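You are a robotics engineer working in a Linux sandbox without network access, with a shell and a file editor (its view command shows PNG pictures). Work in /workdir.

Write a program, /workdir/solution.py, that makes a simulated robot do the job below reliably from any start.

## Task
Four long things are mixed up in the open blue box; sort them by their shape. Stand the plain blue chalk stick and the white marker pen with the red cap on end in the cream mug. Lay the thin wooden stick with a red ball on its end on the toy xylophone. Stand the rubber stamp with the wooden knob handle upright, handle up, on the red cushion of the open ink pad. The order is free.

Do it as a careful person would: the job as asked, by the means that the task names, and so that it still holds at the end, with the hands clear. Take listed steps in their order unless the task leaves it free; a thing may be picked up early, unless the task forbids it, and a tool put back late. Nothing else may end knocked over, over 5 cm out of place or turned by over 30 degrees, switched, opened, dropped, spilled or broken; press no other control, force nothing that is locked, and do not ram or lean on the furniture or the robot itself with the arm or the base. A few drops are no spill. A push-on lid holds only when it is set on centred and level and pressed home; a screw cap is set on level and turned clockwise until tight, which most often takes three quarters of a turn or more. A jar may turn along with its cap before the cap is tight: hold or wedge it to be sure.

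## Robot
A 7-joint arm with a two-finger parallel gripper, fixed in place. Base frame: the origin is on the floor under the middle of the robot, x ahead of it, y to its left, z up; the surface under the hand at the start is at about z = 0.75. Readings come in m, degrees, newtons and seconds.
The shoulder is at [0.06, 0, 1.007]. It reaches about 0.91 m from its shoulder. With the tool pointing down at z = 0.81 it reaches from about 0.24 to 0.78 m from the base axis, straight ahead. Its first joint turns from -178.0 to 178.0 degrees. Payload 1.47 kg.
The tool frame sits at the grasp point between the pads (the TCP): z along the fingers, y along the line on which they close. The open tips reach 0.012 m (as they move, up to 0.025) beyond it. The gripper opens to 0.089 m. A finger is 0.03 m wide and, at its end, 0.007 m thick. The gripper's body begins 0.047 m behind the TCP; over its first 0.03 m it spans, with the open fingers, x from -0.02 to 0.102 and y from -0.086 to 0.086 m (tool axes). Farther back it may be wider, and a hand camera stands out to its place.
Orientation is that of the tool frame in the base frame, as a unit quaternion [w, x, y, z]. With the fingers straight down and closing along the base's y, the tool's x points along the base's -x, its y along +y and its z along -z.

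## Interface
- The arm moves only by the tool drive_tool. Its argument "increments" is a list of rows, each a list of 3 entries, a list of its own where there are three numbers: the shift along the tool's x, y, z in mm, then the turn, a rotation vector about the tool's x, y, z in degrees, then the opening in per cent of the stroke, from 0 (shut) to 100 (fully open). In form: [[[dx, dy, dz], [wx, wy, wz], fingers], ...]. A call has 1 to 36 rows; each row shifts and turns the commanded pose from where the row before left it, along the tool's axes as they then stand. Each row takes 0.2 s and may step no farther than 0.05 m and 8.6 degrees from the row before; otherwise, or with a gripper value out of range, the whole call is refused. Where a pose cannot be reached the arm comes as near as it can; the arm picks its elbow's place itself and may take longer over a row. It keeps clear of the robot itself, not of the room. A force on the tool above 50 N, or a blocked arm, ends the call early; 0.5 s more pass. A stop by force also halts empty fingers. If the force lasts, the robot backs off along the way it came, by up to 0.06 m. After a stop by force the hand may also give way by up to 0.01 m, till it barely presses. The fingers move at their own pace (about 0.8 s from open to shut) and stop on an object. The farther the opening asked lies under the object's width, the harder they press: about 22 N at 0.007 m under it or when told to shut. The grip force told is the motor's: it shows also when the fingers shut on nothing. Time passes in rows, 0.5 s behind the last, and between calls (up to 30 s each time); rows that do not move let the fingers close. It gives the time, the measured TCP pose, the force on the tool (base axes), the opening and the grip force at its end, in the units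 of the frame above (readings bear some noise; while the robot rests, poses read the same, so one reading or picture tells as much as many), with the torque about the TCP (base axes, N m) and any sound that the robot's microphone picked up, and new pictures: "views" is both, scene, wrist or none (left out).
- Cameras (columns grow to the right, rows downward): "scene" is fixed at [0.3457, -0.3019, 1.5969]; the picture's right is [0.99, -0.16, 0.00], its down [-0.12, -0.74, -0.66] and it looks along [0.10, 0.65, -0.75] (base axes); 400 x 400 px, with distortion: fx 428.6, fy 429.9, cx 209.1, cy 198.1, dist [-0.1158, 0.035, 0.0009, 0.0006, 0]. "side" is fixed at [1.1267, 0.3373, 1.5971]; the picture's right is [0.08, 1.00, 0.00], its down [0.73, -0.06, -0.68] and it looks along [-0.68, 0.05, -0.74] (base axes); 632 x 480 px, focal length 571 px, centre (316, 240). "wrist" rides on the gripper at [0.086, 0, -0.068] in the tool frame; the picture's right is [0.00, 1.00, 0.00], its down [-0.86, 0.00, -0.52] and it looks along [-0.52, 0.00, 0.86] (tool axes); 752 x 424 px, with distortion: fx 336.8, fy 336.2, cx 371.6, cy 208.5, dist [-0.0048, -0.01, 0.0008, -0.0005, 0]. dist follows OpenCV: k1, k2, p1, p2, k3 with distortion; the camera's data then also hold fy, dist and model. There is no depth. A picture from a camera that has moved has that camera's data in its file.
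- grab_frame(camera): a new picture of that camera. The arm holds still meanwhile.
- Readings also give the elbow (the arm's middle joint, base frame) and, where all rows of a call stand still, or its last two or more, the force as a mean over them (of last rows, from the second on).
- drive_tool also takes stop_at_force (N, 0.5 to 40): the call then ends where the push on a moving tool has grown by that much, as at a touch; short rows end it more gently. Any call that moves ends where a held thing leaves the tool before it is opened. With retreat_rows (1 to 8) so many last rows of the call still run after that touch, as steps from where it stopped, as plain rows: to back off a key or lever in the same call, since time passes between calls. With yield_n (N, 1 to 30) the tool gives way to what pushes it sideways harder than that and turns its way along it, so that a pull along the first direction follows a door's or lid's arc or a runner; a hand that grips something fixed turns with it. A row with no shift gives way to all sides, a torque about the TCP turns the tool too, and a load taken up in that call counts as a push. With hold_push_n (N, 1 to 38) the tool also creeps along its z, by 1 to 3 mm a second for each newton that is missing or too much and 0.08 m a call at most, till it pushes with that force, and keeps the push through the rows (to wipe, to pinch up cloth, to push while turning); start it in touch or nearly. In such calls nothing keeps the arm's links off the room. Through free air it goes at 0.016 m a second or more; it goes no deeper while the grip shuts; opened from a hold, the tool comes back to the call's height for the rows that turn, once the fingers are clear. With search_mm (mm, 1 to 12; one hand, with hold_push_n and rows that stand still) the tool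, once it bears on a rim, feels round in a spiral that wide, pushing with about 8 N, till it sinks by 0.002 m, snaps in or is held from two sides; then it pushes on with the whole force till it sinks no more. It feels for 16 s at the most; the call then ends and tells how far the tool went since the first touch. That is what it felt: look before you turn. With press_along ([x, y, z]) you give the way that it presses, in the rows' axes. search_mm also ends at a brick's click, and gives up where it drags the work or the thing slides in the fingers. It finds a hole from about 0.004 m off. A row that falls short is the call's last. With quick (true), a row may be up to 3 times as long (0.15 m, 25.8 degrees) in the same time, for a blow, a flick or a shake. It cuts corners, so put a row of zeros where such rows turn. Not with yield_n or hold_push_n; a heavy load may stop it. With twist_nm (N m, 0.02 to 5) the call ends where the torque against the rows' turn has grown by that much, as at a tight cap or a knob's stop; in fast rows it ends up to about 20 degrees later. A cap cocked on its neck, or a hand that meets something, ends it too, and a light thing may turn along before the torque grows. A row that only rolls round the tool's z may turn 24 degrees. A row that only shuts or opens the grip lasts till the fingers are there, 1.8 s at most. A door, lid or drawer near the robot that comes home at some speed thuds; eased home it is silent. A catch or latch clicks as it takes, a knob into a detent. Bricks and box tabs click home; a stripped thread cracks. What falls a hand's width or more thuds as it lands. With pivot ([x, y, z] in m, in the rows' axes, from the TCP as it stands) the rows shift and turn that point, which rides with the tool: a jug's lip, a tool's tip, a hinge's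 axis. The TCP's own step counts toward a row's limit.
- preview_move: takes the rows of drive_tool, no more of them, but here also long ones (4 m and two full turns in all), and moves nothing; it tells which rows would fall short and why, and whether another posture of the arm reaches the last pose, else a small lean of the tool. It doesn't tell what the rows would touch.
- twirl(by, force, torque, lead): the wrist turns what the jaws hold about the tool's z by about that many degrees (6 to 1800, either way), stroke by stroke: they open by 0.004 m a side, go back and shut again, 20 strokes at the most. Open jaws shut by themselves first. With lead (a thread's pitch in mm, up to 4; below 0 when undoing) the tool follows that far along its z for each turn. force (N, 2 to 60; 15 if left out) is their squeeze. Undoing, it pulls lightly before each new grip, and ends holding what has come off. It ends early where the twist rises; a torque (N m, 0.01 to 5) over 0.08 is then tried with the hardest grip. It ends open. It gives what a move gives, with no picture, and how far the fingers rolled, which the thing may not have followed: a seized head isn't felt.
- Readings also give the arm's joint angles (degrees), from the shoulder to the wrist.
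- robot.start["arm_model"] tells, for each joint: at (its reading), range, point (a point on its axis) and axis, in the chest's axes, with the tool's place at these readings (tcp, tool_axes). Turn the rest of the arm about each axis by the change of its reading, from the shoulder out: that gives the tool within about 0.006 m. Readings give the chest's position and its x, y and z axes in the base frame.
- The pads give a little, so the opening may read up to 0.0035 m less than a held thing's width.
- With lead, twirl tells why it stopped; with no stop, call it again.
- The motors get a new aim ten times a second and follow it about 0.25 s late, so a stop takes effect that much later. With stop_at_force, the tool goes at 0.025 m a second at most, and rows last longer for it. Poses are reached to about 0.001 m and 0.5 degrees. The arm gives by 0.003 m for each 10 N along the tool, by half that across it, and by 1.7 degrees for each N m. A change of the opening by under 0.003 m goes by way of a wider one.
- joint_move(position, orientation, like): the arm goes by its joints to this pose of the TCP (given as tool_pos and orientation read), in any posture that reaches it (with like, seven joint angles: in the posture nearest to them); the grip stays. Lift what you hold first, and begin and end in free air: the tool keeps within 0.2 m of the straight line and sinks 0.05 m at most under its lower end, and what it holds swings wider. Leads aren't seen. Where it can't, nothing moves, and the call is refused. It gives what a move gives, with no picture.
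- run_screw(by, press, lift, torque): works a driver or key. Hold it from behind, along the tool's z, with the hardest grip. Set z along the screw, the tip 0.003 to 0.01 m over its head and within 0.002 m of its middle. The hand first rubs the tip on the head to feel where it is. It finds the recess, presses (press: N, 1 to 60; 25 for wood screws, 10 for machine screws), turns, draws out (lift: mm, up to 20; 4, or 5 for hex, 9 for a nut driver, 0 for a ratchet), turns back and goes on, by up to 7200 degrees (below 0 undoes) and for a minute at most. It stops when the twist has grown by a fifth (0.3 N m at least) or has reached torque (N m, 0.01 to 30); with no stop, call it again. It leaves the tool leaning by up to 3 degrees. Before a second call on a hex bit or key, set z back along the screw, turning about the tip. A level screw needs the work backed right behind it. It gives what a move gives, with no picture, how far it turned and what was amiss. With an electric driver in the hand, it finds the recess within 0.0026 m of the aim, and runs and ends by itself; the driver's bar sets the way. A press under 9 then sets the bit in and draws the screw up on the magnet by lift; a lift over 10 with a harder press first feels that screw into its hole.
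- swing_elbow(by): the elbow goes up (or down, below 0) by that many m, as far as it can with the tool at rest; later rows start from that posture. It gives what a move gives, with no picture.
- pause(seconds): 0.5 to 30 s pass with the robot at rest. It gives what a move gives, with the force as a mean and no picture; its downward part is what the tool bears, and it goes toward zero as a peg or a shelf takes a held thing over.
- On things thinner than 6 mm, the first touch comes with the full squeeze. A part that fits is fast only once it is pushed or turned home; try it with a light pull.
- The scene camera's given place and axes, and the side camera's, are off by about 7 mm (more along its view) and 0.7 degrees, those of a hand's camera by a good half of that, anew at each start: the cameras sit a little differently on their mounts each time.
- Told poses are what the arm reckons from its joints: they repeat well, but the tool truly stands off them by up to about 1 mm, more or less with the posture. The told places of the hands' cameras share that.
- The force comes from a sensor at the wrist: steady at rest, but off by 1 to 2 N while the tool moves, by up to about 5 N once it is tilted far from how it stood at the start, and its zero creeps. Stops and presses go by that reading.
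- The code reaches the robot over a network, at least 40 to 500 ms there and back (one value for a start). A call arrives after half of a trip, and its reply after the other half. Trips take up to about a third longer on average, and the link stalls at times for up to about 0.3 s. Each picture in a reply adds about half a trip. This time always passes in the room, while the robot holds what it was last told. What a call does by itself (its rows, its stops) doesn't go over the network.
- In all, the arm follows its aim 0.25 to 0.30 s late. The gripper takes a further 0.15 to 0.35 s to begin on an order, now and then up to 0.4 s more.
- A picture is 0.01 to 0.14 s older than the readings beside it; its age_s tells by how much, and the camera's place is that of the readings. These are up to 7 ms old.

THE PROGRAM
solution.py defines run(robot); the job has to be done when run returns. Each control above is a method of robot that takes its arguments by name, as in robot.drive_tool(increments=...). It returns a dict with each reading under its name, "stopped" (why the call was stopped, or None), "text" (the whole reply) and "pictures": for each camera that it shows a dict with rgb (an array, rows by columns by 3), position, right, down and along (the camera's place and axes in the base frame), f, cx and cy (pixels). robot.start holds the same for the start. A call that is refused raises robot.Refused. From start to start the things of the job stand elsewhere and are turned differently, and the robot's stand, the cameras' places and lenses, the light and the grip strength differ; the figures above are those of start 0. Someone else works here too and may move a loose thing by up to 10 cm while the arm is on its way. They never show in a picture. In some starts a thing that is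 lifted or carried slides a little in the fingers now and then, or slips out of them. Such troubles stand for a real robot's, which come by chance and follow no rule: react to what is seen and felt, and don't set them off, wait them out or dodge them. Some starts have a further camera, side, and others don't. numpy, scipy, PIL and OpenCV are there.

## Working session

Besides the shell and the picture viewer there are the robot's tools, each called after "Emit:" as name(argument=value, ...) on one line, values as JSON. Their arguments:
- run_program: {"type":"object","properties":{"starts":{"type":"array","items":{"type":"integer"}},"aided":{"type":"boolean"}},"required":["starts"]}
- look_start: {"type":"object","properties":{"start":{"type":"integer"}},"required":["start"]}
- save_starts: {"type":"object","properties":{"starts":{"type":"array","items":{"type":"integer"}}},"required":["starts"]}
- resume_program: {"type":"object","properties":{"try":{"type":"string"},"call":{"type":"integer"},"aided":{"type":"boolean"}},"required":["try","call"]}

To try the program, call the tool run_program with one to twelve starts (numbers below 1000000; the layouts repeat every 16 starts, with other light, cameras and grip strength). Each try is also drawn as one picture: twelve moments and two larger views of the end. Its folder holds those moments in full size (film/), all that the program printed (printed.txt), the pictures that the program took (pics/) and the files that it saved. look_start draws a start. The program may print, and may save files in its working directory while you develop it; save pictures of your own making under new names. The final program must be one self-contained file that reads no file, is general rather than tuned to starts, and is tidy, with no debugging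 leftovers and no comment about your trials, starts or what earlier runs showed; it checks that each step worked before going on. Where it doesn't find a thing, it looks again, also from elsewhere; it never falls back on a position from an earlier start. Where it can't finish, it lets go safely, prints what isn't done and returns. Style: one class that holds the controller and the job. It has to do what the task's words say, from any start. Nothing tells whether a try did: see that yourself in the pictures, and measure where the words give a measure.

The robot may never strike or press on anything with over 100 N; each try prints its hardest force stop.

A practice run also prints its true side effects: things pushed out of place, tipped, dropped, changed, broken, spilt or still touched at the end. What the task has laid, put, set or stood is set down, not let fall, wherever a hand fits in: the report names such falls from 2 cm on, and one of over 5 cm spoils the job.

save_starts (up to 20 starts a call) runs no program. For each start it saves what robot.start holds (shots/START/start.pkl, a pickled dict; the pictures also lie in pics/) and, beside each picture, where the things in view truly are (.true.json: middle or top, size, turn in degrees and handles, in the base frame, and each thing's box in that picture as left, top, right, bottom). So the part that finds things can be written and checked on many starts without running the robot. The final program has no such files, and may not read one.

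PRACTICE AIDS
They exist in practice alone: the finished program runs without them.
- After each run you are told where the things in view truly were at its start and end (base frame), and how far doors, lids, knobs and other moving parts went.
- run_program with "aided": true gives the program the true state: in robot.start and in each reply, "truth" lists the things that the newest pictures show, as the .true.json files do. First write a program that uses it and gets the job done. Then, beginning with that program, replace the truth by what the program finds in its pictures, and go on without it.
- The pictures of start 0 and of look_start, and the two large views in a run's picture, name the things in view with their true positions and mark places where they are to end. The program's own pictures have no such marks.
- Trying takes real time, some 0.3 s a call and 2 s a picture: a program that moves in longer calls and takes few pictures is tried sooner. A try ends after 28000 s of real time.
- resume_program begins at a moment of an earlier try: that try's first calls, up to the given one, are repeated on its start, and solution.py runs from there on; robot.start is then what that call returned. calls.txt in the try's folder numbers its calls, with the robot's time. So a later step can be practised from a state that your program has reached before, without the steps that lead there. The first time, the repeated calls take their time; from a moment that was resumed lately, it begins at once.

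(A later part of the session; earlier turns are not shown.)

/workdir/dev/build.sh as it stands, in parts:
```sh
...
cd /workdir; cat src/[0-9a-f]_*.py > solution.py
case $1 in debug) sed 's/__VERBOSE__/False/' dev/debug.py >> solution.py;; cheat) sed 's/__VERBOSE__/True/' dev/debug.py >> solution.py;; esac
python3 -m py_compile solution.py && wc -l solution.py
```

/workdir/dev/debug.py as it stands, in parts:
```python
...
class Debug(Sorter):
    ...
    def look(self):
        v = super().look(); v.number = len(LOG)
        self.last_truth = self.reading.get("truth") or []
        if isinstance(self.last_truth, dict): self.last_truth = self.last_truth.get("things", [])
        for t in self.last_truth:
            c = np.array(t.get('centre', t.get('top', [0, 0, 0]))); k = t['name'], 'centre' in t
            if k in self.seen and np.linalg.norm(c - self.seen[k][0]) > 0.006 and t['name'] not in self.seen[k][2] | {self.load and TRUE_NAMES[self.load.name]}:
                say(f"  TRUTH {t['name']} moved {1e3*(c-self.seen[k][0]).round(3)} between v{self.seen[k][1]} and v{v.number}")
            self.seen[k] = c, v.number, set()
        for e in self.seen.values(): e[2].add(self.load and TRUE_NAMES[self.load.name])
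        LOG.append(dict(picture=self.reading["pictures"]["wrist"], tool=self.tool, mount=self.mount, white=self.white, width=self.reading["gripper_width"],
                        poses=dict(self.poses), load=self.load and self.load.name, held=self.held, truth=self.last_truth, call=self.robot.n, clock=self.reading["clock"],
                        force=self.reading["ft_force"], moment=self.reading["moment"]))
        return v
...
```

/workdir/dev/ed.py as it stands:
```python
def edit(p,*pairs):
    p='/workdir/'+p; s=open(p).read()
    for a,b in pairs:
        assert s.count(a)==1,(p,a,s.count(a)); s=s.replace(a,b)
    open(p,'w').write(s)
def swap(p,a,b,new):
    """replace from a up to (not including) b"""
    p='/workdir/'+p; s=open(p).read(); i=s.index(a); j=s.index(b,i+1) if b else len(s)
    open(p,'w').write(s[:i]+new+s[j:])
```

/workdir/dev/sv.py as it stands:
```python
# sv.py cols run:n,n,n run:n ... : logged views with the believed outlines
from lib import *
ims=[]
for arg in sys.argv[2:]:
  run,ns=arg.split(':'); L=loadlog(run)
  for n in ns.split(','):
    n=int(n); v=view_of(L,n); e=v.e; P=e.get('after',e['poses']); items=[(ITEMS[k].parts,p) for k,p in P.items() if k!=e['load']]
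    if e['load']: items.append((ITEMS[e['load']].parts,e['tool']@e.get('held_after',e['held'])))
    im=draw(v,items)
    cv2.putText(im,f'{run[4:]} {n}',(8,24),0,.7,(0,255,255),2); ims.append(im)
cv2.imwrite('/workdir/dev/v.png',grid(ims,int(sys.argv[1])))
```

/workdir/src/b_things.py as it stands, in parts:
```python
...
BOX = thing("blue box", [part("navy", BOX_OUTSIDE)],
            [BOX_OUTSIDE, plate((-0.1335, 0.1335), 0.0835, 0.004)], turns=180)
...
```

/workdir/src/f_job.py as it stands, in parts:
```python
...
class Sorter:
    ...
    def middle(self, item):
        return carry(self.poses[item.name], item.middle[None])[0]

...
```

Emit:
run_program(starts=[2,4,5,9], aided=true)

```text
start 2: the program ran to its end; ended at 511 s after 266 calls; force stops 0; side effects: none; picture: runs/011_start2/film.png
truly, at the start (base frame, m): chalk stick middle [0.485, 0.175, 0.802], turned -90.0 degrees; mug top [0.446, -0.09, 0.757], turned -78.0 degrees; rubber stamp middle [0.42, 0.165, 0.793], turned -90.0 degrees; ink pad top [0.347, 0.535, 0.764], turned -148.0 degrees; marker pen middle [0.45, 0.25, 0.763], turned 0.0 degrees; xylophone mallet middle [0.45, 0.322, 0.765], turned -32.0 degrees; toy xylophone middle [0.681, 0.202, 0.771], turned 94.0 degrees; ink pad middle [0.366, 0.504, 0.758], turned -148.0 degrees; gift box middle [0.45, 0.25, 0.798], turned -90.0 degrees
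truly, at the end (base frame, m): chalk stick middle [0.448, -0.094, 0.805], turned -63.0 degrees; mug top [0.446, -0.09, 0.757], turned -78.0 degrees; rubber stamp middle [0.347, 0.534, 0.803], turned -152.0 degrees; ink pad top [0.347, 0.535, 0.764], turned -148.0 degrees; marker pen middle [0.434, -0.077, 0.824], turned -100.0 degrees; xylophone mallet middle [0.687, 0.203, 0.802], turned -176.0 degrees; toy xylophone middle [0.681, 0.202, 0.771], turned 94.0 degrees; mug middle [0.45, -0.108, 0.797], turned -78.0 degrees; nail polish bottle cap middle [0.581, -0.267, 0.795], turned -90.0 degrees; nail polish bottle cap middle [0.551, -0.318, 0.795], turned -90.0 degrees; nail polish bottle cap middle [0.575, -0.297, 0.795], turned -90.0 degrees; nail polish bottle cap middle [0.527, -0.339, 0.795], turned -90.0 degrees; rice cake bag middle [0.386, -0.339, 0.764], turned -167.0 degrees; nail polish bottle cap middle [0.623, -0.255, 0.795], turned -90.0 degrees; nail polish bottle middle [0.581, -0.267, 0.786], turned -90.0 degrees; nail polish bottle cap middle [0.608, -0.282, 0.795], turned -90.0 degrees
truly, parts that move: rear wheels turns from 0 (shut) to 360 (open) degrees: -0 at the start, -0 to -0 on the way, -0 at the end; front wheels turns from 0 (shut) to 360 (open) degrees: -0 at the start, -0 to -0 on the way, -0 at the end
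stamp: the way to the stamp has changed
stamp: the way to the stamp has changed
all four things are in their places
end t 510.6 calls 266 pics 110 cpu 52

start 4: the program ran to its end; ended at 718 s after 342 calls; force stops 0; side effects: none; picture: runs/011_start4/film.png
truly, at the start (base frame, m): chalk stick middle [0.535, 0.225, 0.802], turned -90.0 degrees; mug top [0.354, -0.068, 0.757], turned 176.0 degrees; rubber stamp middle [0.47, 0.215, 0.793], turned -90.0 degrees; ink pad top [0.349, 0.677, 0.764], turned 77.0 degrees; marker pen middle [0.5, 0.3, 0.763], turned 0.0 degrees; xylophone mallet middle [0.5, 0.372, 0.765], turned -32.0 degrees; toy xylophone middle [0.671, 0.234, 0.771], turned 170.0 degrees; gift box middle [0.5, 0.3, 0.798], turned -90.0 degrees; ink pad middle [0.314, 0.685, 0.758], turned 77.0 degrees
truly, at the end (base frame, m): chalk stick middle [0.352, -0.074, 0.805], turned -99.0 degrees; mug top [0.354, -0.068, 0.757], turned 176.0 degrees; rubber stamp middle [0.348, 0.674, 0.803], turned 75.0 degrees; ink pad top [0.349, 0.677, 0.764], turned 77.0 degrees; marker pen middle [0.362, -0.049, 0.824], turned -170.0 degrees; xylophone mallet middle [0.674, 0.239, 0.801], turned 79.0 degrees; toy xylophone middle [0.671, 0.234, 0.771], turned 170.0 degrees; mug middle [0.336, -0.067, 0.797], turned 176.0 degrees; rice cake bag middle [0.436, -0.289, 0.764], turned -167.0 degrees; rice cake bag middle [0.502, -0.34, 0.791], turned 179.0 degrees; nail polish bottle cap middle [0.577, -0.289, 0.795], turned -90.0 degrees; nail polish bottle cap middle [0.601, -0.268, 0.795], turned -90.0 degrees; nail polish bottle cap middle [0.631, -0.217, 0.795], turned -90.0 degrees; nail polish bottle cap middle [0.625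, -0.247, 0.795], turned -90.0 degrees; nail polish bottle middle [0.577, -0.289, 0.786], turned -90.0 degrees; nail polish bottle middle [0.601, -0.268, 0.786], turned -90.0 degrees
truly, parts that move: rear wheels turns from 0 (shut) to 360 (open) degrees: -0 at the start, -0 to -0 on the way, -0 at the end; front wheels turns from 0 (shut) to 360 (open) degrees: -0 at the start, -0 to -0 on the way, -0 at the end
chalk: the chalk has moved
chalk: the chalk has moved
chalk: a move has ended early: stopped in row 5: the force on the tool changed by as much as was asked; the commanded pose now lies on the row's line, as far along as the tool got
stamp: the way to the stamp has changed
stamp: the way to the stamp has changed
stamp: the way to the stamp has changed
stamp: the way to the stamp has changed
stamp: the way to the stamp has changed
marker: the marker has moved
marker: the marker has slipped out
all four things are in their places
end t 717.6 calls 342 pics 135 cpu 53

start 5: the program ran to its end; ended at 418 s after 202 calls; force stops 0; side effects: none; picture: runs/011_start5/film.png
truly, at the start (base frame, m): chalk stick middle [0.485, 0.175, 0.802], turned -90.0 degrees; mug top [0.389, -0.079, 0.757], turned -104.0 degrees; rubber stamp middle [0.42, 0.165, 0.793], turned -90.0 degrees; ink pad top [0.365, 0.662, 0.764], turned -166.0 degrees; marker pen middle [0.45, 0.25, 0.763], turned 0.0 degrees; xylophone mallet middle [0.45, 0.322, 0.765], turned -32.0 degrees; toy xylophone middle [0.708, 0.191, 0.771], turned 87.0 degrees; gift box middle [0.45, 0.25, 0.798], turned -90.0 degrees
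truly, at the end (base frame, m): chalk stick middle [0.39, -0.085, 0.805], turned -95.0 degrees; mug top [0.389, -0.079, 0.757], turned -104.0 degrees; rubber stamp middle [0.364, 0.662, 0.803], turned 14.0 degrees; ink pad top [0.365, 0.662, 0.764], turned -166.0 degrees; marker pen middle [0.387, -0.065, 0.824], turned 29.0 degrees; xylophone mallet middle [0.713, 0.192, 0.802], turned 177.0 degrees; toy xylophone middle [0.708, 0.191, 0.771], turned 87.0 degrees; mug middle [0.385, -0.096, 0.797], turned -104.0 degrees; rice cake bag middle [0.386, -0.339, 0.764], turned -167.0 degrees; nail polish bottle cap middle [0.581, -0.267, 0.795], turned -90.0 degrees; nail polish bottle cap middle [0.527, -0.339, 0.795], turned -90.0 degrees; nail polish bottle cap middle [0.551, -0.318, 0.795], turned -90.0 degrees; nail polish bottle cap middle [0.575, -0.297, 0.795], turned -90.0 degrees; nail polish bottle middle [0.581, -0.267, 0.786], turned -90.0 degrees; song book middle [0.611, -0.03, 0.756], turned -102.0 degrees; nail polish bottle cap middle [0.623, -0.255, 0.795], turned -90.0 degrees
truly, parts that move: rear wheels turns from 0 (shut) to 360 (open) degrees: -0 at the start, -0 to -0 on the way, -0 at the end; front wheels turns from 0 (shut) to 360 (open) degrees: -0 at the start, -0 to -0 on the way, -0 at the end
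marker: the marker has moved
all four things are in their places
end t 417.4 calls 202 pics 80 cpu 28

start 9: the program ran to its end; ended at 377 s after 202 calls; force stops 0; side effects: none; picture: runs/011_start9/film.png
truly, at the start (base frame, m): chalk stick middle [0.535, 0.225, 0.802], turned -90.0 degrees; mug top [0.404, 0.056, 0.757], turned -83.0 degrees; rubber stamp middle [0.47, 0.215, 0.793], turned -90.0 degrees; ink pad top [0.415, 0.627, 0.764], turned -108.0 degrees; marker pen middle [0.5, 0.3, 0.763], turned 0.0 degrees; xylophone mallet middle [0.5, 0.372, 0.765], turned -32.0 degrees; toy xylophone middle [0.748, 0.261, 0.771], turned -111.0 degrees; mug middle [0.406, 0.038, 0.797], turned -83.0 degrees; gift box middle [0.5, 0.3, 0.798], turned -90.0 degrees; song book middle [0.661, 0.02, 0.756], turned -102.0 degrees
truly, at the end (base frame, m): chalk stick middle [0.405, 0.061, 0.805], turned -96.0 degrees; rubber stamp middle [0.413, 0.627, 0.803], turned -109.0 degrees; ink pad top [0.415, 0.627, 0.764], turned -108.0 degrees; marker pen middle [0.402, 0.034, 0.824], turned 118.0 degrees; xylophone mallet middle [0.742, 0.265, 0.802], turned 158.0 degrees; toy xylophone middle [0.748, 0.261, 0.771], turned -111.0 degrees; mug middle [0.406, 0.038, 0.797], turned -83.0 degrees; rice cake bag middle [0.436, -0.289, 0.764], turned -167.0 degrees; nail polish bottle cap middle [0.631, -0.217, 0.795], turned -90.0 degrees; song book middle [0.661, 0.02, 0.756], turned -102.0 degrees; nail polish bottle cap middle [0.601, -0.268, 0.795], turned -90.0 degrees; nail polish bottle cap middle [0.577, -0.289, 0.795], turned -90.0 degrees; nail polish bottle cap middle [0.625, -0.247, 0.795], turned -90.0 degrees; nail polish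 bottle middle [0.631, -0.217, 0.786], turned -90.0 degrees; nail polish bottle cap middle [0.673, -0.205, 0.795], turned -90.0 degrees; nail polish bottle cap middle [0.658, -0.232, 0.795], turned -90.0 degrees
truly, parts that move: rear wheels turns from 0 (shut) to 360 (open) degrees: -0 at the start, -0 to -0 on the way, -0 at the end; front wheels turns from 0 (shut) to 360 (open) degrees: -0 at the start, -0 to -0 on the way, -0 at the end
stamp: the way to the stamp has changed
all four things are in their places
end t 376.6 calls 202 pics 80 cpu 24
```

```bash
cd /workdir; cat > dev/ev.sh <<'E'
#!/bin/bash
# notable lines of runs
for d in "$@"; do for r in /workdir/runs/$d; do echo "== $r"; grep -E -B${B:-1} "TRUTH|SLID|\*\* [a-z]+:|False|travel:|left the" $r/log.txt | grep -v '^--' | cut -c1-${W:-150}; done; done
E
chmod +x dev/ev.sh; dev/ev.sh '011_*'
```

```text
== /workdir/runs/011_start2
  TRUTH gift box moved [149. 320.   0.] between v0 and v0
  TRUTH gift box moved [-149. -320.    0.] between v0 and v1
  find blue box v[0, 1] True 0.1s 0.72/1.00 [0.455 0.25  0.798] up 1.00 err [4.8 0.  0.5] tilt 0
  TRUTH gift box moved [149. 320.   0.] between v5 and v5
  TRUTH gift box moved [-149. -320.    0.] between v5 and v6
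  find marker v[5, 6, 7] True 0.5s 0.88/1.00 [0.45  0.252 0.763] up 0.00 err [-0.4  1.6  0. ] tilt 0
  TRUTH nail polish bottle cap moved [42. 12.  0.] between v9 and v9
  confirm blue box v[8, 9] True 0.76/0.75 moved 1.0mm 0.2deg err [-0.   1.6  0.5] tilt 0
  confirm chalk v[8, 9] False 0.54/1.00 moved 0.0mm 0.0deg err [-0.4  0.6  0. ] tilt 0
  find chalk v[8, 9] False 1.2s 
  confirm marker v[8, 9] True 0.80/1.00 moved 0.5mm 0.1deg err [0.  1.5 0. ] tilt 0
  find chalk v[8, 9] False 1.2s 
  find chalk v[10, 11] False 1.0s 
  TRUTH nail polish bottle cap moved [-42. -12.   0.] between v13 and v13
  find chalk v[12, 13] True 1.4s 0.60/0.71 [0.465 0.285 0.764] up -0.00 err [-19.6 110.3 -38.2] tilt 0
  TRUTH gift box moved [149. 320.   0.] between v14 and v14
  TRUTH gift box moved [-149. -320.    0.] between v14 and v15
  TRUTH gift box moved [149. 320.   0.] between v15 and v15
  confirm blue box v[14, 15] True 0.78/0.75 moved 1.7mm 0.3deg err [-0.6 -0.   0.5] tilt 0
  confirm chalk v[14, 15] False 0.36/0.83 moved 0.0mm 0.0deg err [-19.6 110.3 -38.2] tilt 0
  find chalk v[14, 15] True 1.1s 0.64/1.00 [0.479 0.191 0.802] up 1.00 err [-5.6 15.5  0. ] tilt 0
  TRUTH gift box moved [-149. -320.    0.] between v15 and v16
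  TRUTH gift box moved [149. 320.   0.] between v16 and v16
  TRUTH gift box moved [-149. -320.    0.] between v16 and v17
  confirm blue box v[16, 17] True 0.71/0.83 moved 0.5mm 0.1deg err [-0.5 -0.5  0.5] tilt 0
  confirm chalk v[16, 17] False 0.50/1.00 moved 0.0mm 0.0deg err [-5.6 15.5  0. ] tilt 0
  find chalk v[16, 17] False 1.1s 
  confirm marker v[16, 17] True 0.81/1.00 moved 0.0mm 0.2deg err [-0.2  1.4 -0. ] tilt 0
  find chalk v[16, 17] False 1.1s 
  TRUTH gift box moved [149. 320.   0.] between v17 and v18
  TRUTH gift box moved [-149. -320.    0.] between v18 and v18
  find chalk v[18, 19] True 1.4s 0.64/1.00 [0.487 0.195 0.802] up 1.00 err [ 1.8 19.7  0. ] tilt 0
  TRUTH gift box moved [149. 320.   0.] between v20 and v20
  TRUTH gift box moved [-149. -320.    0.] between v20 and v21
  find chalk v[20, 21] True 1.1s 0.57/0.83 [0.473 0.272 0.802] up 1.00 err [-12.1  96.7   0. ] tilt 0
  TRUTH gift box moved [149. 320.   0.] between v22 and v22
  TRUTH gift box moved [-149. -320.    0.] between v22 and v23
  TRUTH gift box moved [149. 320.   0.] between v23 and v23
  confirm blue box v[22, 23] True 0.76/0.83 moved 0.5mm 0.1deg err [-0.5 -0.   0.5] tilt 0
  confirm chalk v[22, 23] False 0.46/0.79 moved 0.0mm 0.0deg err [-12.1  96.7   0. ] tilt 0
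  find chalk v[22, 23] True 1.1s 0.69/1.00 [0.484 0.176 0.802] up 1.00 err [-0.6  0.8 -0. ] tilt 0
  TRUTH gift box moved [-149. -320.    0.] between v23 and v24
  TRUTH nail polish bottle cap moved [42. 12.  0.] between v25 and v25
  confirm blue box v[24, 25] True 0.75/0.83 moved 0.4mm 0.1deg err [-0.5 -0.4  0.5] tilt 0
  confirm chalk v[24, 25] False 0.54/1.00 moved 0.0mm 0.0deg err [-0.6  0.8 -0. ] tilt 0
  find chalk v[24, 25] False 1.0s 
  find chalk v[24, 25] True 1.1s 0.55/0.75 [0.457 0.242 0.769] up -0.00 err [-28.5  67.2 -32.8] tilt 0
  TRUTH gift box moved [149. 320.   0.] between v26 and v26
  TRUTH gift box moved [-149. -320.    0.] between v26 and v27
  confirm blue box v[26, 27] True 0.72/0.75 moved 0.3mm 0.1deg err [-0.3 -0.7  0.5] tilt 0
  confirm chalk v[26, 27] False 0.33/0.69 moved 0.0mm 0.0deg err [-28.5  67.2 -32.8] tilt 0
  find chalk v[26, 27] True 1.1s 0.56/1.00 [0.476 0.192 0.802] up 1.00 err [-8.8 16.8 -0. ] tilt 0
  TRUTH gift box moved [149. 320.   0.] between v28 and v28
  TRUTH gift box moved [-149. -320.    0.] between v28 and v29
  confirm blue box v[28, 29] True 0.69/0.83 moved 0.2mm 0.1deg err [-0.4 -0.9  0.5] tilt 0
  confirm chalk v[28, 29] False 0.50/1.00 moved 0.0mm 0.0deg err [-8.8 16.8 -0. ] tilt 0
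  find chalk v[28, 29] True 1.1s 0.55/0.83 [0.47  0.271 0.802] up 1.00 err [-14.7  96.    0. ] tilt 0
  TRUTH gift box moved [149. 320.   0.] between v30 and v30
  TRUTH gift box moved [-149. -320.    0.] between v30 and v31
  TRUTH gift box moved [149. 320.   0.] between v31 and v31
  confirm blue box v[30, 31] True 0.75/0.83 moved 0.7mm 0.0deg err [-0.1 -0.3  0.5] tilt 0
  confirm chalk v[30, 31] False 0.47/0.92 moved 0.0mm 0.0deg err [-14.7  96.    0. ] tilt 0
  find chalk v[30, 31] True 1.1s 0.71/1.00 [0.48  0.19  0.826] up 1.00 err [-5.3 15.1 23.9] tilt 0
  TRUTH gift box moved [-149. -320.    0.] between v31 and v32
  find chalk v[32, 33] True 1.0s 0.63/1.00 [0.482 0.181 0.826] up 1.00 err [-2.9  5.9 23.9] tilt 0
  TRUTH nail polish bottle cap moved [-42. -12.   0.] between v25 and v34
  TRUTH nail polish bottle cap moved [42. 12.  0.] between v34 and v34
  TRUTH nail polish bottle cap moved [-48. -42.   0.] between v34 and v34
  TRUTH nail polish bottle cap moved [33. 15.  0.] between v34 and v34
  TRUTH nail polish bottle cap moved [-57. -36.   0.] between v34 and v34
  TRUTH nail polish bottle cap moved [30. 51.  0.] between v34 and v35
  TRUTH nail polish bottle cap moved [-30. -51.   0.] between v35 and v35
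  TRUTH nail polish bottle cap moved [24. 21.  0.] between v35 and v35
  TRUTH nail polish bottle cap moved [-48. -42.   0.] between v35 and v35
  TRUTH nail polish bottle cap moved [96. 84.  0.] between v35 and v35
  TRUTH nail polish bottle cap moved [-15. -27.   0.] between v35 and v35
take chalk call 72 t=138
  TRUTH gift box moved [149. 320.   0.] between v36 and v36
  confirm chalk v[36] None 0.49/0.38 moved 0.0mm 0.0deg err [-2.9  5.9 23.9] tilt 0
  TRUTH gift box moved [-149. -320.    0.] between v36 and v37
  TRUTH gift box moved [149. 320.   0.] between v37 and v37
  confirm chalk v[37] None 0.51/0.33 moved 0.0mm 0.0deg err [-2.9  5.9 23.9] tilt 0
  TRUTH gift box moved [-149. -320.    0.] between v37 and v38
  TRUTH gift box moved [149. 320.   0.] between v38 and v38
  hold chalk v38 moved 0.0mm 0.0deg w=0.0201 err [-2.6  2.2 23.1] tilt 4
  SLID chalk v38 base [  2.6  -2.2 -23.1] tool [ 2.2  0.4 23.2] tilt 4 up 1.00
set chalk call 81 t=156 lean 5 w=0.0201 grip=23.8
  TRUTH nail polish bottle cap moved [-27.  15.   0.] between v35 and v39
  TRUTH nail polish bottle cap moved [42. 12.  0.] between v39 and v39
  TRUTH nail polish bottle cap moved [-48. -42.   0.] between v39 and v39
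  TRUTH nail polish bottle cap moved [-24. -21.   0.] between v39 and v39
  TRUTH nail polish bottle cap moved [57. 36.  0.] between v39 and v39
  TRUTH nail polish bottle cap moved [-81. -57.   0.] between v39 and v39
  confirm mug v[39] True 0.79/0.79 moved 0.2mm 0.8deg err [0.1 0.4]
  TRUTH nail polish bottle cap moved [54. 72.  0.] between v39 and v40
  TRUTH nail polish bottle cap moved [42. 12.  0.] between v40 and v40
  TRUTH nail polish bottle cap moved [-48. -42.   0.] between v40 and v40
  TRUTH nail polish bottle cap moved [-24. -21.   0.] between v40 and v40
  TRUTH nail polish bottle cap moved [57. 36.  0.] between v40 and v40
  TRUTH nail polish bottle moved [42. 12.  0.] between v40 and v40
   [call 88 t=172.3] stopped: stopped in row 18: the force on the tool changed b F=[-0.2, -0.1, 0.5] w=0.0198 z=0.8613
  TRUTH nail polish bottle cap moved [-27.  15.   0.] between v40 and v41
  TRUTH nail polish bottle moved [-42. -12.   0.] between v40 and v41
  TRUTH nail polish bottle cap moved [42. 12.  0.] between v41 and v41
  TRUTH nail polish bottle cap moved [-48. -42.   0.] between v41 and v41
  TRUTH nail polish bottle cap moved [-24. -21.   0.] between v41 and v41
  TRUTH nail polish bottle cap moved [57. 36.  0.] between v41 and v41
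  TRUTH nail polish bottle moved [42. 12.  0.] between v41 and v41
  hold chalk v41 moved 0.0mm 0.0deg w=0.0198 err [ 0.5  0.3 -1. ] tilt 2
  TRUTH nail polish bottle cap moved [-27.  15.   0.] between v41 and v42
  TRUTH nail polish bottle cap moved [42. 12.  0.] between v42 and v42
  TRUTH nail polish bottle cap moved [-48. -42.   0.] between v42 and v42
  TRUTH nail polish bottle moved [-42. -12.   0.] between v41 and v42
  TRUTH nail polish bottle cap moved [33. 15.  0.] between v42 and v42
  TRUTH nail polish bottle cap moved [-57. -36.   0.] between v42 and v42
  TRUTH nail polish bottle cap moved [-24. -21.   0.] between v42 and v42
  TRUTH nail polish bottle cap moved [54. 72.  0.] between v42 and v43
  TRUTH nail polish bottle cap moved [-30. -51.   0.] between v43 and v43
  TRUTH nail polish bottle cap moved [24. 21.  0.] between v43 and v43
  TRUTH nail polish bottle cap moved [-48. -42.   0.] between v43 and v43
  TRUTH nail polish bottle cap moved [96. 84.  0.] between v43 and v43
  TRUTH nail polish bottle cap moved [-15. -27.   0.] between v43 and v43
  find chalk v[42, 43] True 0.1s 0.78/1.00 [ 0.448 -0.094  0.805] up 1.00 err [-0.1 -0.  -0. ] tilt 0
  TRUTH gift box moved [-149. -320.    0.] between v38 and v44
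  TRUTH nail polish bottle cap moved [-27.  15.   0.] between v43 and v45
  TRUTH nail polish bottle cap moved [42. 12.  0.] between v45 and v45
  find stamp v[44, 45] True 0.4s 0.74/1.00 [0.42  0.166 0.793] up 1.00 err [-0.2  0.8 -0. ] tilt 0
  TRUTH gift box moved [149. 320.   0.] between v45 and v46
  TRUTH gift box moved [-149. -320.    0.] between v46 and v46
  TRUTH gift box moved [149. 320.   0.] between v47 and v47
take stamp call 104 t=196
  TRUTH gift box moved [-149. -320.    0.] between v47 and v48
  confirm stamp v[48] True 0.64/1.00 moved 0.4mm 6.6deg err [ 0.2  0.7 -0. ] tilt 0
  TRUTH gift box moved [149. 320.   0.] between v49 and v49
  confirm stamp v[49] True 0.67/1.00 moved 1.1mm 2.4deg err [ 0.9  1.6 -0. ] tilt 0
** stamp: the way to the stamp has changed
  TRUTH gift box moved [-149. -320.    0.] between v49 and v50
  TRUTH nail polish bottle cap moved [-42. -12.   0.] between v45 and v51
  find stamp v[50, 51] True 0.5s 0.73/1.00 [0.42  0.166 0.793] up 1.00 err [-0.1  0.7 -0. ] tilt 0
  TRUTH gift box moved [149. 320.   0.] between v51 and v52
  TRUTH gift box moved [-149. -320.    0.] between v52 and v52
  TRUTH gift box moved [149. 320.   0.] between v52 and v53
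  TRUTH gift box moved [-149. -320.    0.] between v53 and v53
  confirm stamp v[54] True 0.63/1.00 moved 0.4mm 5.4deg err [ 0.3  0.7 -0. ] tilt 0
  TRUTH gift box moved [149. 320.   0.] between v55 and v55
  confirm stamp v[55] True 0.68/1.00 moved 0.9mm 4.4deg err [-0.3  0.  -0. ] tilt 0
** stamp: the way to the stamp has changed
  TRUTH gift box moved [-149. -320.    0.] between v55 and v56
  TRUTH nail polish bottle cap moved [42. 12.  0.] between v57 and v57
  find stamp v[56, 57] True 0.5s 0.74/1.00 [0.42  0.166 0.793] up 1.00 err [ 0.2  0.7 -0. ] tilt 0
  TRUTH gift box moved [149. 320.   0.] between v57 and v58
  TRUTH gift box moved [-149. -320.    0.] between v58 and v58
  TRUTH gift box moved [149. 320.   0.] between v58 and v59
  TRUTH gift box moved [-149. -320.    0.] between v59 and v59
set stamp call 143 t=267 lean 8 w=0.0312 grip=23.9
  TRUTH gift box moved [149. 320.   0.] between v62 and v63
  TRUTH gift box moved [-149. -320.    0.] between v63 and v63
  confirm ink pad v[63] True 0.61/0.72 moved 0.6mm 0.1deg err [-0.8 -0.2]
  TRUTH gift box moved [149. 320.   0.] between v63 and v64
  TRUTH gift box moved [-149. -320.    0.] between v64 and v64
   [call 149 t=282.4] stopped: stopped in row 19: the force on the tool changed b F=[-0.3, 0.0, 0.3] w=0.0312 z=0.8373
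  TRUTH gift box moved [149. 320.   0.] between v64 and v65
  TRUTH gift box moved [-149. -320.    0.] between v65 and v65
  hold stamp v65 moved 0.0mm 0.0deg w=0.0312 err [ 0.6  1.8 -0.1] tilt 0
  TRUTH gift box moved [149. 320.   0.] between v65 and v66
  TRUTH gift box moved [-149. -320.    0.] between v66 and v66
  TRUTH gift box moved [149. 320.   0.] between v66 and v67
  TRUTH gift box moved [-149. -320.    0.] between v67 and v67
  find stamp v[66, 67] True 0.2s 0.75/1.00 [0.346 0.535 0.803] up 1.00 err [-0.9  0.8 -0. ] tilt 0
  TRUTH gift box moved [149. 320.   0.] between v68 and v68
  TRUTH gift box moved [-149. -320.    0.] between v68 and v69
  TRUTH gift box moved [149. 320.   0.] between v69 and v69
  find mallet v[68, 69] True 0.2s 0.90/1.00 [0.45  0.322 0.761] up 0.04 err [-0.3  0.3 -0. ] tilt 0
  TRUTH gift box moved [-149. -320.    0.] between v69 and v70
take mallet call 165 t=305
  TRUTH gift box moved [149. 320.   0.] between v72 and v72
  confirm mallet v[72] True 0.93/1.00 moved 0.1mm 0.2deg err [-0.5  0.1 -0. ] tilt 0
  TRUTH gift box moved [-149. -320.    0.] between v72 and v73
  TRUTH gift box moved [149. 320.   0.] between v73 and v73
  confirm mallet v[73] True 0.82/1.00 moved 0.3mm 0.0deg err [-0.7 -0.1 -0. ] tilt 0
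  TRUTH gift box moved [-149. -320.    0.] between v73 and v74
  TRUTH gift box moved [149. 320.   0.] between v74 and v74
set mallet call 174 t=325 lean 16 w=0.008 grip=24.8
  TRUTH gift box moved [-149. -320.    0.] between v74 and v75
  hold mallet v77 moved 0.0mm 0.0deg w=0.008 err [ 1.4  0.6 -0.6] tilt 0
  TRUTH gift box moved [149. 320.   0.] between v78 and v78
  TRUTH gift box moved [-149. -320.    0.] between v78 and v79
  find mallet v[78, 79] True 0.1s 0.98/1.00 [0.687 0.204 0.797] up 0.04 err [-0.4  0.7 -1. ] tilt 0
  TRUTH gift box moved [149. 320.   0.] between v80 and v80
  TRUTH gift box moved [-149. -320.    0.] between v80 and v81
  TRUTH gift box moved [149. 320.   0.] between v81 and v81
  find marker v[80, 81] True 0.3s 0.82/1.00 [0.449 0.251 0.763] up 0.00 err [-0.8  1.4 -0. ] tilt 0
  TRUTH nail polish bottle cap moved [-42. -12.   0.] between v57 and v82
  TRUTH nail polish bottle cap moved [42. 12.  0.] between v82 and v82
  TRUTH nail polish bottle cap moved [-48. -42.   0.] between v82 and v82
  TRUTH gift box moved [-149. -320.    0.] between v81 and v82
  TRUTH nail polish bottle cap moved [33. 15.  0.] between v82 and v82
  TRUTH nail polish bottle cap moved [-57. -36.   0.] between v82 and v82
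  TRUTH nail polish bottle cap moved [30. 51.  0.] between v82 and v83
  TRUTH nail polish bottle cap moved [-30. -51.   0.] between v83 and v83
  TRUTH nail polish bottle cap moved [24. 21.  0.] between v83 and v83
  TRUTH nail polish bottle cap moved [-48. -42.   0.] between v83 and v83
  TRUTH nail polish bottle cap moved [96. 84.  0.] between v83 and v83
  TRUTH nail polish bottle cap moved [-15. -27.   0.] between v83 and v83
take marker call 197 t=365
  TRUTH gift box moved [149. 320.   0.] between v84 and v84
  confirm marker v[84] True 0.71/0.81 moved 1.2mm 0.0deg err [ 0.4  1.3 -0. ] tilt 0
  TRUTH gift box moved [-149. -320.    0.] between v84 and v85
  TRUTH gift box moved [149. 320.   0.] between v85 and v85
  confirm marker v[85] True 0.55/0.83 moved 0.6mm 1.3deg err [ 0.4  0.4 -0. ] tilt 0
  TRUTH gift box moved [-149. -320.    0.] between v85 and v86
< truncated lines 214-942 >
...0 and v71
  TRUTH nail polish bottle cap moved [-30. -51.   0.] between v71 and v71
  TRUTH nail polish bottle cap moved [-24. -21.   0.] between v71 and v71
  TRUTH nail polish bottle cap moved [48. 42.  0.] between v71 and v71
  TRUTH nail polish bottle cap moved [48. 42.  0.] between v71 and v71
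  find marker v[70, 71] True 0.2s 0.93/1.00 [ 0.387 -0.064  0.825] up 1.00 err [-0.4  1.3  0.5] tilt 90
  TRUTH nail polish bottle cap moved [-42. -12.   0.] between v71 and v72
  TRUTH nail polish bottle cap moved [ -6. -30.   0.] between v72 and v72
  TRUTH nail polish bottle cap moved [48. 42.  0.] between v72 and v72
  TRUTH nail polish bottle cap moved [-72. -63.   0.] between v72 and v72
  TRUTH nail polish bottle cap moved [30. 51.  0.] between v72 and v73
  TRUTH nail polish bottle cap moved [-54. -72.   0.] between v73 and v73
  TRUTH nail polish bottle cap moved [24. 21.  0.] between v73 and v73
  TRUTH nail polish bottle cap moved [24. 21.  0.] between v73 and v73
  TRUTH rice cake bag moved [ 66. -51.  27.] between v73 and v73
  TRUTH nail polish bottle moved [-54. -72.   0.] between v73 and v73
  find chalk v[72, 73] True 0.1s 0.82/0.58 [ 0.39  -0.085  0.805] up 1.00 err [ 0.3 -0.3 -0. ] tilt 0
  TRUTH gift box moved [149. 320.   0.] between v72 and v74
  TRUTH gift box moved [-149. -320.    0.] between v75 and v75
  find mallet v[76, 77] True 0.1s 0.96/1.00 [0.713 0.193 0.797] up 0.04 err [ 0.1  0.7 -1. ] tilt 0
  TRUTH nail polish bottle cap moved [ 6. 30.  0.] between v73 and v78
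  TRUTH nail polish bottle cap moved [ -6. -30.   0.] between v78 and v78
  TRUTH nail polish bottle cap moved [48. 42.  0.] between v78 and v78
  TRUTH nail polish bottle moved [54. 72.  0.] between v73 and v78
  TRUTH rice cake bag moved [-66.  51. -27.] between v73 and v78
  TRUTH nail polish bottle cap moved [-72. -63.   0.] between v78 and v78
  TRUTH nail polish bottle cap moved [30. 51.  0.] between v78 and v79
  TRUTH nail polish bottle cap moved [-54. -72.   0.] between v79 and v79
  TRUTH nail polish bottle cap moved [24. 21.  0.] between v79 and v79
  TRUTH nail polish bottle cap moved [24. 21.  0.] between v79 and v79
  TRUTH nail polish bottle cap moved [48. 42.  0.] between v79 and v79
== /workdir/runs/011_start9
  TRUTH gift box moved [149. 320.   0.] between v0 and v0
  TRUTH gift box moved [-149. -320.    0.] between v0 and v1
  find blue box v[0, 1] True 0.1s 0.52/1.00 [0.5   0.317 0.798] up 1.00 err [-0.2 16.7  0.5] tilt 0
  TRUTH gift box moved [149. 320.   0.] between v5 and v5
  TRUTH gift box moved [-149. -320.    0.] between v5 and v6
  find marker v[5, 6, 7] True 0.5s 0.88/1.00 [0.499 0.301 0.763] up 0.00 err [-1.3  0.8  0. ] tilt 0
  TRUTH nail polish bottle cap moved [42. 12.  0.] between v9 and v9
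  find chalk v[8, 9] True 1.0s 0.65/1.00 [0.534 0.225 0.802] up 1.00 err [-1.4 -0.1  0. ] tilt 0
  TRUTH nail polish bottle cap moved [-42. -12.   0.] between v9 and v11
  TRUTH nail polish bottle cap moved [ -6. -30.   0.] between v11 and v11
  TRUTH nail polish bottle cap moved [-24. -21.   0.] between v11 and v11
  TRUTH nail polish bottle cap moved [-24. -21.   0.] between v11 and v11
take chalk call 24 t=45
  TRUTH gift box moved [149. 320.   0.] between v12 and v12
  confirm chalk v[12] None 0.39/0.46 moved 0.0mm 0.0deg err [-1.4 -0.1  0. ] tilt 0
  TRUTH gift box moved [-149. -320.    0.] between v12 and v13
  TRUTH gift box moved [149. 320.   0.] between v13 and v13
  confirm chalk v[13] None 0.42/0.42 moved 0.0mm 0.0deg err [-1.4 -0.1  0. ] tilt 0
  TRUTH gift box moved [-149. -320.    0.] between v13 and v14
set chalk call 33 t=62 lean 0 w=0.0196 grip=28.0
  TRUTH nail polish bottle cap moved [54. 72.  0.] between v11 and v15
  TRUTH nail polish bottle cap moved [42. 12.  0.] between v15 and v15
  TRUTH nail polish bottle cap moved [-48. -42.   0.] between v15 and v15
  TRUTH nail polish bottle cap moved [-24. -21.   0.] between v15 and v15
  confirm mug v[15] True 0.80/0.83 moved 1.2mm 0.7deg err [-1.2  0.6]
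  TRUTH nail polish bottle cap moved [30. 51.  0.] between v15 and v16
  TRUTH nail polish bottle cap moved [42. 12.  0.] between v16 and v16
  TRUTH nail polish bottle cap moved [-48. -42.   0.] between v16 and v16
  TRUTH nail polish bottle cap moved [-24. -21.   0.] between v16 and v16
  TRUTH nail polish bottle moved [42. 12.  0.] between v16 and v16
   [call 39 t=75.8] stopped: stopped in row 17: the force on the tool changed b F=[-0.3, -0.2, 0.0] w=0.0196 z=0.8375
  TRUTH nail polish bottle cap moved [30. 51.  0.] between v16 and v17
  TRUTH nail polish bottle moved [-42. -12.   0.] between v16 and v17
  TRUTH nail polish bottle cap moved [42. 12.  0.] between v17 and v17
  TRUTH nail polish bottle cap moved [-48. -42.   0.] between v17 and v17
  TRUTH nail polish bottle moved [42. 12.  0.] between v17 and v17
  TRUTH nail polish bottle moved [-48. -42.   0.] between v17 and v17
  hold chalk v17 moved 0.0mm 0.0deg w=0.0196 err [-1.1  0.5 -0.6] tilt 0
  TRUTH nail polish bottle cap moved [ 6. 30.  0.] between v17 and v19
  TRUTH nail polish bottle cap moved [ -6. -30.   0.] between v19 and v19
  TRUTH nail polish bottle cap moved [-24. -21.   0.] between v19 and v19
  TRUTH nail polish bottle moved [ 6. 30.  0.] between v17 and v19
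  TRUTH nail polish bottle cap moved [-24. -21.   0.] between v19 and v19
  find stamp v[20, 21] True 0.4s 0.76/1.00 [0.469 0.215 0.793] up 1.00 err [-1.1  0.4 -0. ] tilt 0
  TRUTH gift box moved [149. 320.   0.] between v21 and v22
  TRUTH gift box moved [-149. -320.    0.] between v22 and v22
  TRUTH gift box moved [149. 320.   0.] between v22 and v23
  TRUTH gift box moved [-149. -320.    0.] between v23 and v23
  confirm stamp v[24] True 0.68/1.00 moved 0.6mm 7.9deg err [-1.3 -0.1 -0. ] tilt 0
  TRUTH gift box moved [149. 320.   0.] between v25 and v25
  confirm stamp v[25] True 0.67/1.00 moved 0.3mm 2.7deg err [-1.4 -0.4 -0. ] tilt 0
** stamp: the way to the stamp has changed
  TRUTH gift box moved [-149. -320.    0.] between v25 and v26
  find stamp v[26, 27] True 0.5s 0.76/1.00 [0.469 0.215 0.793] up 1.00 err [-1.2 -0.2  0. ] tilt 0
  TRUTH gift box moved [149. 320.   0.] between v27 and v28
  TRUTH gift box moved [-149. -320.    0.] between v28 and v28
  TRUTH gift box moved [149. 320.   0.] between v28 and v29
  TRUTH gift box moved [-149. -320.    0.] between v29 and v29
set stamp call 79 t=141 lean 16 w=0.0312 grip=27.4
  TRUTH gift box moved [149. 320.   0.] between v32 and v33
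  TRUTH gift box moved [-149. -320.    0.] between v33 and v33
  confirm ink pad v[33] True 0.53/0.67 moved 0.2mm 0.2deg err [-2.3 -0.4]
  TRUTH gift box moved [149. 320.   0.] between v33 and v34
  TRUTH gift box moved [-149. -320.    0.] between v34 and v34
   [call 85 t=155.3] stopped: stopped in row 19: the force on the tool changed b F=[0.2, -0.9, 0.8] w=0.0312 z=0.8387
  TRUTH gift box moved [149. 320.   0.] between v34 and v35
  TRUTH gift box moved [-149. -320.    0.] between v35 and v35
  hold stamp v35 moved 0.0mm 0.0deg w=0.0312 err [-0.5  0.3  1.5] tilt 0
  TRUTH gift box moved [149. 320.   0.] between v35 and v36
  TRUTH gift box moved [-149. -320.    0.] between v36 and v36
  TRUTH gift box moved [149. 320.   0.] between v36 and v37
  TRUTH gift box moved [-149. -320.    0.] between v37 and v37
  find stamp v[36, 37] True 0.3s 0.74/1.00 [0.411 0.626 0.803] up 1.00 err [-1.7 -0.9 -0. ] tilt 0
  TRUTH gift box moved [149. 320.   0.] between v38 and v38
  TRUTH gift box moved [-149. -320.    0.] between v38 and v39
  TRUTH gift box moved [149. 320.   0.] between v39 and v39
  find mallet v[38, 39] True 0.1s 0.93/1.00 [0.498 0.372 0.761] up 0.04 err [-1.6 -0.5 -0. ] tilt 0
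  TRUTH gift box moved [-149. -320.    0.] between v39 and v40
  TRUTH gift box moved [149. 320.   0.] between v40 and v40
  TRUTH gift box moved [-149. -320.    0.] between v40 and v41
take mallet call 101 t=179
  TRUTH gift box moved [149. 320.   0.] between v42 and v42
  confirm mallet v[42] True 0.94/1.00 moved 0.8mm 0.1deg err [-1.  -0.3 -0. ] tilt 0
  TRUTH gift box moved [-149. -320.    0.] between v42 and v43
  TRUTH gift box moved [149. 320.   0.] between v43 and v43
  confirm mallet v[43] True 0.85/1.00 moved 0.8mm 0.1deg err [-0.2 -0.7 -0. ] tilt 0
  TRUTH gift box moved [-149. -320.    0.] between v43 and v44
  TRUTH gift box moved [149. 320.   0.] between v44 and v44
set mallet call 110 t=199 lean 16 w=0.0079 grip=28.3
  TRUTH gift box moved [-149. -320.    0.] between v44 and v45
  hold mallet v47 moved 0.0mm 0.0deg w=0.0079 err [-1.1  1.  -0.2] tilt 12
  TRUTH gift box moved [149. 320.   0.] between v48 and v48
  TRUTH gift box moved [-149. -320.    0.] between v48 and v49
  find mallet v[48, 49] True 0.1s 0.96/1.00 [0.74  0.265 0.797] up 0.04 err [-1.7  0.1 -1. ] tilt 0
  TRUTH gift box moved [149. 320.   0.] between v50 and v50
  TRUTH gift box moved [-149. -320.    0.] between v50 and v51
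  TRUTH gift box moved [149. 320.   0.] between v51 and v51
  find marker v[50, 51] True 0.3s 0.82/1.00 [0.498 0.301 0.763] up 0.00 err [-1.6  1.2  0. ] tilt 0
  TRUTH gift box moved [-149. -320.    0.] between v51 and v52
  TRUTH nail polish bottle cap moved [54. 72.  0.] between v19 and v53
  TRUTH nail polish bottle cap moved [ -6. -30.   0.] between v53 and v53
  TRUTH nail polish bottle cap moved [-24. -21.   0.] between v53 and v53
  TRUTH nail polish bottle cap moved [-24. -21.   0.] between v53 and v53
take marker call 133 t=238
  TRUTH gift box moved [149. 320.   0.] between v54 and v54
  confirm marker v[54] True 0.72/0.83 moved 0.4mm 0.2deg err [-1.1  1.5  0. ] tilt 0
  TRUTH gift box moved [-149. -320.    0.] between v54 and v55
  TRUTH gift box moved [149. 320.   0.] between v55 and v55
  confirm marker v[55] True 0.46/0.83 moved 0.5mm 0.2deg err [-0.6  1.3  0. ] tilt 0
  TRUTH gift box moved [-149. -320.    0.] between v55 and v56
  TRUTH gift box moved [149. 320.   0.] between v56 and v56
set marker call 142 t=262 lean 0 w=0.0167 grip=28.1
  TRUTH gift box moved [-149. -320.    0.] between v56 and v57
  confirm blue box v[57] True 0.73/0.50 moved 1.3mm 0.2deg err [-1.4  0.6  0.5] tilt 0
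  TRUTH gift box moved [149. 320.   0.] between v58 and v58
   [call 148 t=279.5] stopped: stopped in row 17: the force on the tool changed b F=[-0.5, -0.5, 1.1] w=0.0165 z=0.7831
  TRUTH gift box moved [-149. -320.    0.] between v58 and v59
  TRUTH gift box moved [149. 320.   0.] between v59 and v59
  hold marker v59 moved 0.0mm 0.0deg w=0.0165 err [-1.8  0.8  1.5] tilt 1
  TRUTH gift box moved [-149. -320.    0.] between v59 and v60
  TRUTH gift box moved [149. 320.   0.] between v60 and v60
  TRUTH gift box moved [-149. -320.    0.] between v60 and v61
  find marker v[60, 61] True 0.3s 0.84/1.00 [0.498 0.253 0.763] up 0.00 err [-2.8  0.2 -0. ] tilt 0
  TRUTH nail polish bottle cap moved [54. 72.  0.] between v53 and v63
  TRUTH nail polish bottle cap moved [ -6. -30.   0.] between v63 and v63
  TRUTH nail polish bottle cap moved [-24. -21.   0.] between v63 and v63
  TRUTH nail polish bottle cap moved [-24. -21.   0.] between v63 and v63
take marker call 160 t=298
  TRUTH gift box moved [149. 320.   0.] between v64 and v64
  confirm marker v[64] True 0.79/1.00 moved 0.4mm 0.2deg err [-2.2  0.2 -0. ] tilt 0
  TRUTH gift box moved [-149. -320.    0.] between v64 and v65
  TRUTH gift box moved [149. 320.   0.] between v65 and v65
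  confirm marker v[65] True 0.72/1.00 moved 0.7mm 0.0deg err [-2.   0.9 -0. ] tilt 0
  TRUTH gift box moved [-149. -320.    0.] between v65 and v66
  TRUTH gift box moved [149. 320.   0.] between v66 and v66
set marker call 169 t=318 lean 32 w=0.02 grip=28.3
  TRUTH gift box moved [-149. -320.    0.] between v66 and v67
  TRUTH nail polish bottle cap moved [54. 72.  0.] between v63 and v67
  TRUTH nail polish bottle cap moved [ -6. -30.   0.] between v67 and v67
  TRUTH nail polish bottle cap moved [-24. -21.   0.] between v67 and v67
  TRUTH nail polish bottle cap moved [72. 63.  0.] between v67 and v67
  TRUTH nail polish bottle cap moved [-96. -84.   0.] between v67 and v67
  confirm mug v[67] None 0.00/0.00 moved 0.0mm 0.0deg err [-0.7 -0.7]
  TRUTH nail polish bottle cap moved [54. 72.  0.] between v67 and v68
  TRUTH nail polish bottle cap moved [ -6. -30.   0.] between v68 and v68
  TRUTH nail polish bottle cap moved [-24. -21.   0.] between v68 and v68
  TRUTH nail polish bottle cap moved [72. 63.  0.] between v68 and v68
  TRUTH nail polish bottle cap moved [-96. -84.   0.] between v68 and v68
   [call 177 t=335.2] stopped: stopped in row 17: the force on the tool changed b F=[0.8, -1.9, 0.3] w=0.02 z=0.8826
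  TRUTH nail polish bottle cap moved [54. 72.  0.] between v68 and v69
  TRUTH nail polish bottle cap moved [ -6. -30.   0.] between v69 and v69
  TRUTH nail polish bottle cap moved [-24. -21.   0.] between v69 and v69
  TRUTH nail polish bottle cap moved [72. 63.  0.] between v69 and v69
  hold marker v69 moved 0.0mm 0.0deg w=0.02 err [-0.9 -0.4  0.6] tilt 88
  TRUTH nail polish bottle cap moved [-42. -12.   0.] between v69 and v71
  TRUTH nail polish bottle cap moved [-30. -51.   0.] between v71 and v71
  TRUTH nail polish bottle cap moved [-24. -21.   0.] between v71 and v71
  TRUTH nail polish bottle cap moved [48. 42.  0.] between v71 and v71
  TRUTH nail polish bottle cap moved [48. 42.  0.] between v71 and v71
  TRUTH nail polish bottle cap moved [-15. -27.   0.] between v71 and v71
  find marker v[70, 71] True 0.3s 0.87/1.00 [0.4   0.034 0.825] up 1.00 err [-2.4  0.2  0.5] tilt 90
  TRUTH nail polish bottle cap moved [-27.  15.   0.] between v71 and v73
  TRUTH nail polish bottle cap moved [ -6. -30.   0.] between v73 and v73
  TRUTH nail polish bottle cap moved [-24. -21.   0.] between v73 and v73
  TRUTH nail polish bottle cap moved [-24. -21.   0.] between v73 and v73
  TRUTH nail polish bottle cap moved [96. 84.  0.] between v73 and v73
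  find chalk v[72, 73] True 0.2s 0.90/0.75 [0.405 0.061 0.805] up 1.00 err [-0.4  0.1  0. ] tilt 0
  TRUTH gift box moved [149. 320.   0.] between v73 and v74
  TRUTH gift box moved [-149. -320.    0.] between v74 and v74
  TRUTH gift box moved [149. 320.   0.] between v74 and v75
  TRUTH gift box moved [-149. -320.    0.] between v75 and v75
  find stamp v[74, 75] True 0.3s 0.74/1.00 [0.412 0.626 0.803] up 1.00 err [-1.4 -0.9 -0. ] tilt 0
  TRUTH gift box moved [149. 320.   0.] between v76 and v76
  TRUTH gift box moved [-149. -320.    0.] between v76 and v77
  find mallet v[76, 77] True 0.1s 0.94/1.00 [0.741 0.265 0.797] up 0.04 err [-1.4 -0.  -1. ] tilt 0
  TRUTH nail polish bottle cap moved [-42. -12.   0.] between v73 and v79
  TRUTH nail polish bottle cap moved [-30. -51.   0.] between v79 and v79
  TRUTH nail polish bottle cap moved [-24. -21.   0.] between v79 and v79
  TRUTH nail polish bottle cap moved [48. 42.  0.] between v79 and v79
  TRUTH nail polish bottle cap moved [48. 42.  0.] between v79 and v79
  TRUTH nail polish bottle cap moved [-15. -27.   0.] between v79 and v79
```

```bash
cd /workdir; sed -i -E '/TRUTH (gift box|nail|rice)/d' runs/011_*/log.txt; python3 - <<'E'
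import sys; sys.path.insert(0,'dev')
from ed import *
edit('dev/debug.py',
('''        for t in self.last_truth:
            c =''','''        self.last_truth = [t for t in self.last_truth if t["name"] != "gift box" or BOX.name not in self.poses or np.linalg.norm(self.middle(BOX) - t.get("centre", 0)) < 0.15]
        for t in self.last_truth:
            if t["name"].startswith(("nail", "rice")) or (t["name"] == "gift box" and BOX.name not in self.poses): continue
            c ='''))
E
sed -i 's/| cut -c1-${W:-150};/| cut -c1-${W:-150} | head -${N:-25};/' dev/ev.sh; grep -h TRUTH runs/011_*/log.txt | awk '{print $2,$3}' | sort | uniq -c; grep -E "TRUTH (chalk|marker|rubber|xylophone|mug|ink|toy)|SLID|left the" runs/011_start[459]/log.txt | cut -c9-150 | head -20; cd dev; export OMP_NUM_THREADS=1; python3 sv.py 3 011_start2:8,9,6,36,37,48 && python3 -c "
import cv2; im=cv2.imread('v.png'); cv2.imwrite('v.png',cv2.resize(im,None,fx=.8,fy=.8,interpolation=cv2.INTER_AREA))"
```

```text
      3 marker pen
_start4/log.txt:  SLID mallet v88 base [-4.  -1.8  2.1] tool [-1.8 -3.7 -2.7] tilt 14 up 0.04
_start4/log.txt:  TRUTH marker pen moved [ 11. -28.   0.] between v97 and v98
_start4/log.txt:   [call 289 t=600.9] stopped: stopped in row 10: the held thing left the tool; t F=[0.6, 0.1, 0.6] w=0.0 z=0.8739
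_start4/log.txt:  TRUTH marker pen moved [-5.  9.  0.] between v114 and v115
_start5/log.txt:  TRUTH marker pen moved [ -1. -32.  -1.] between v48 and v49
```

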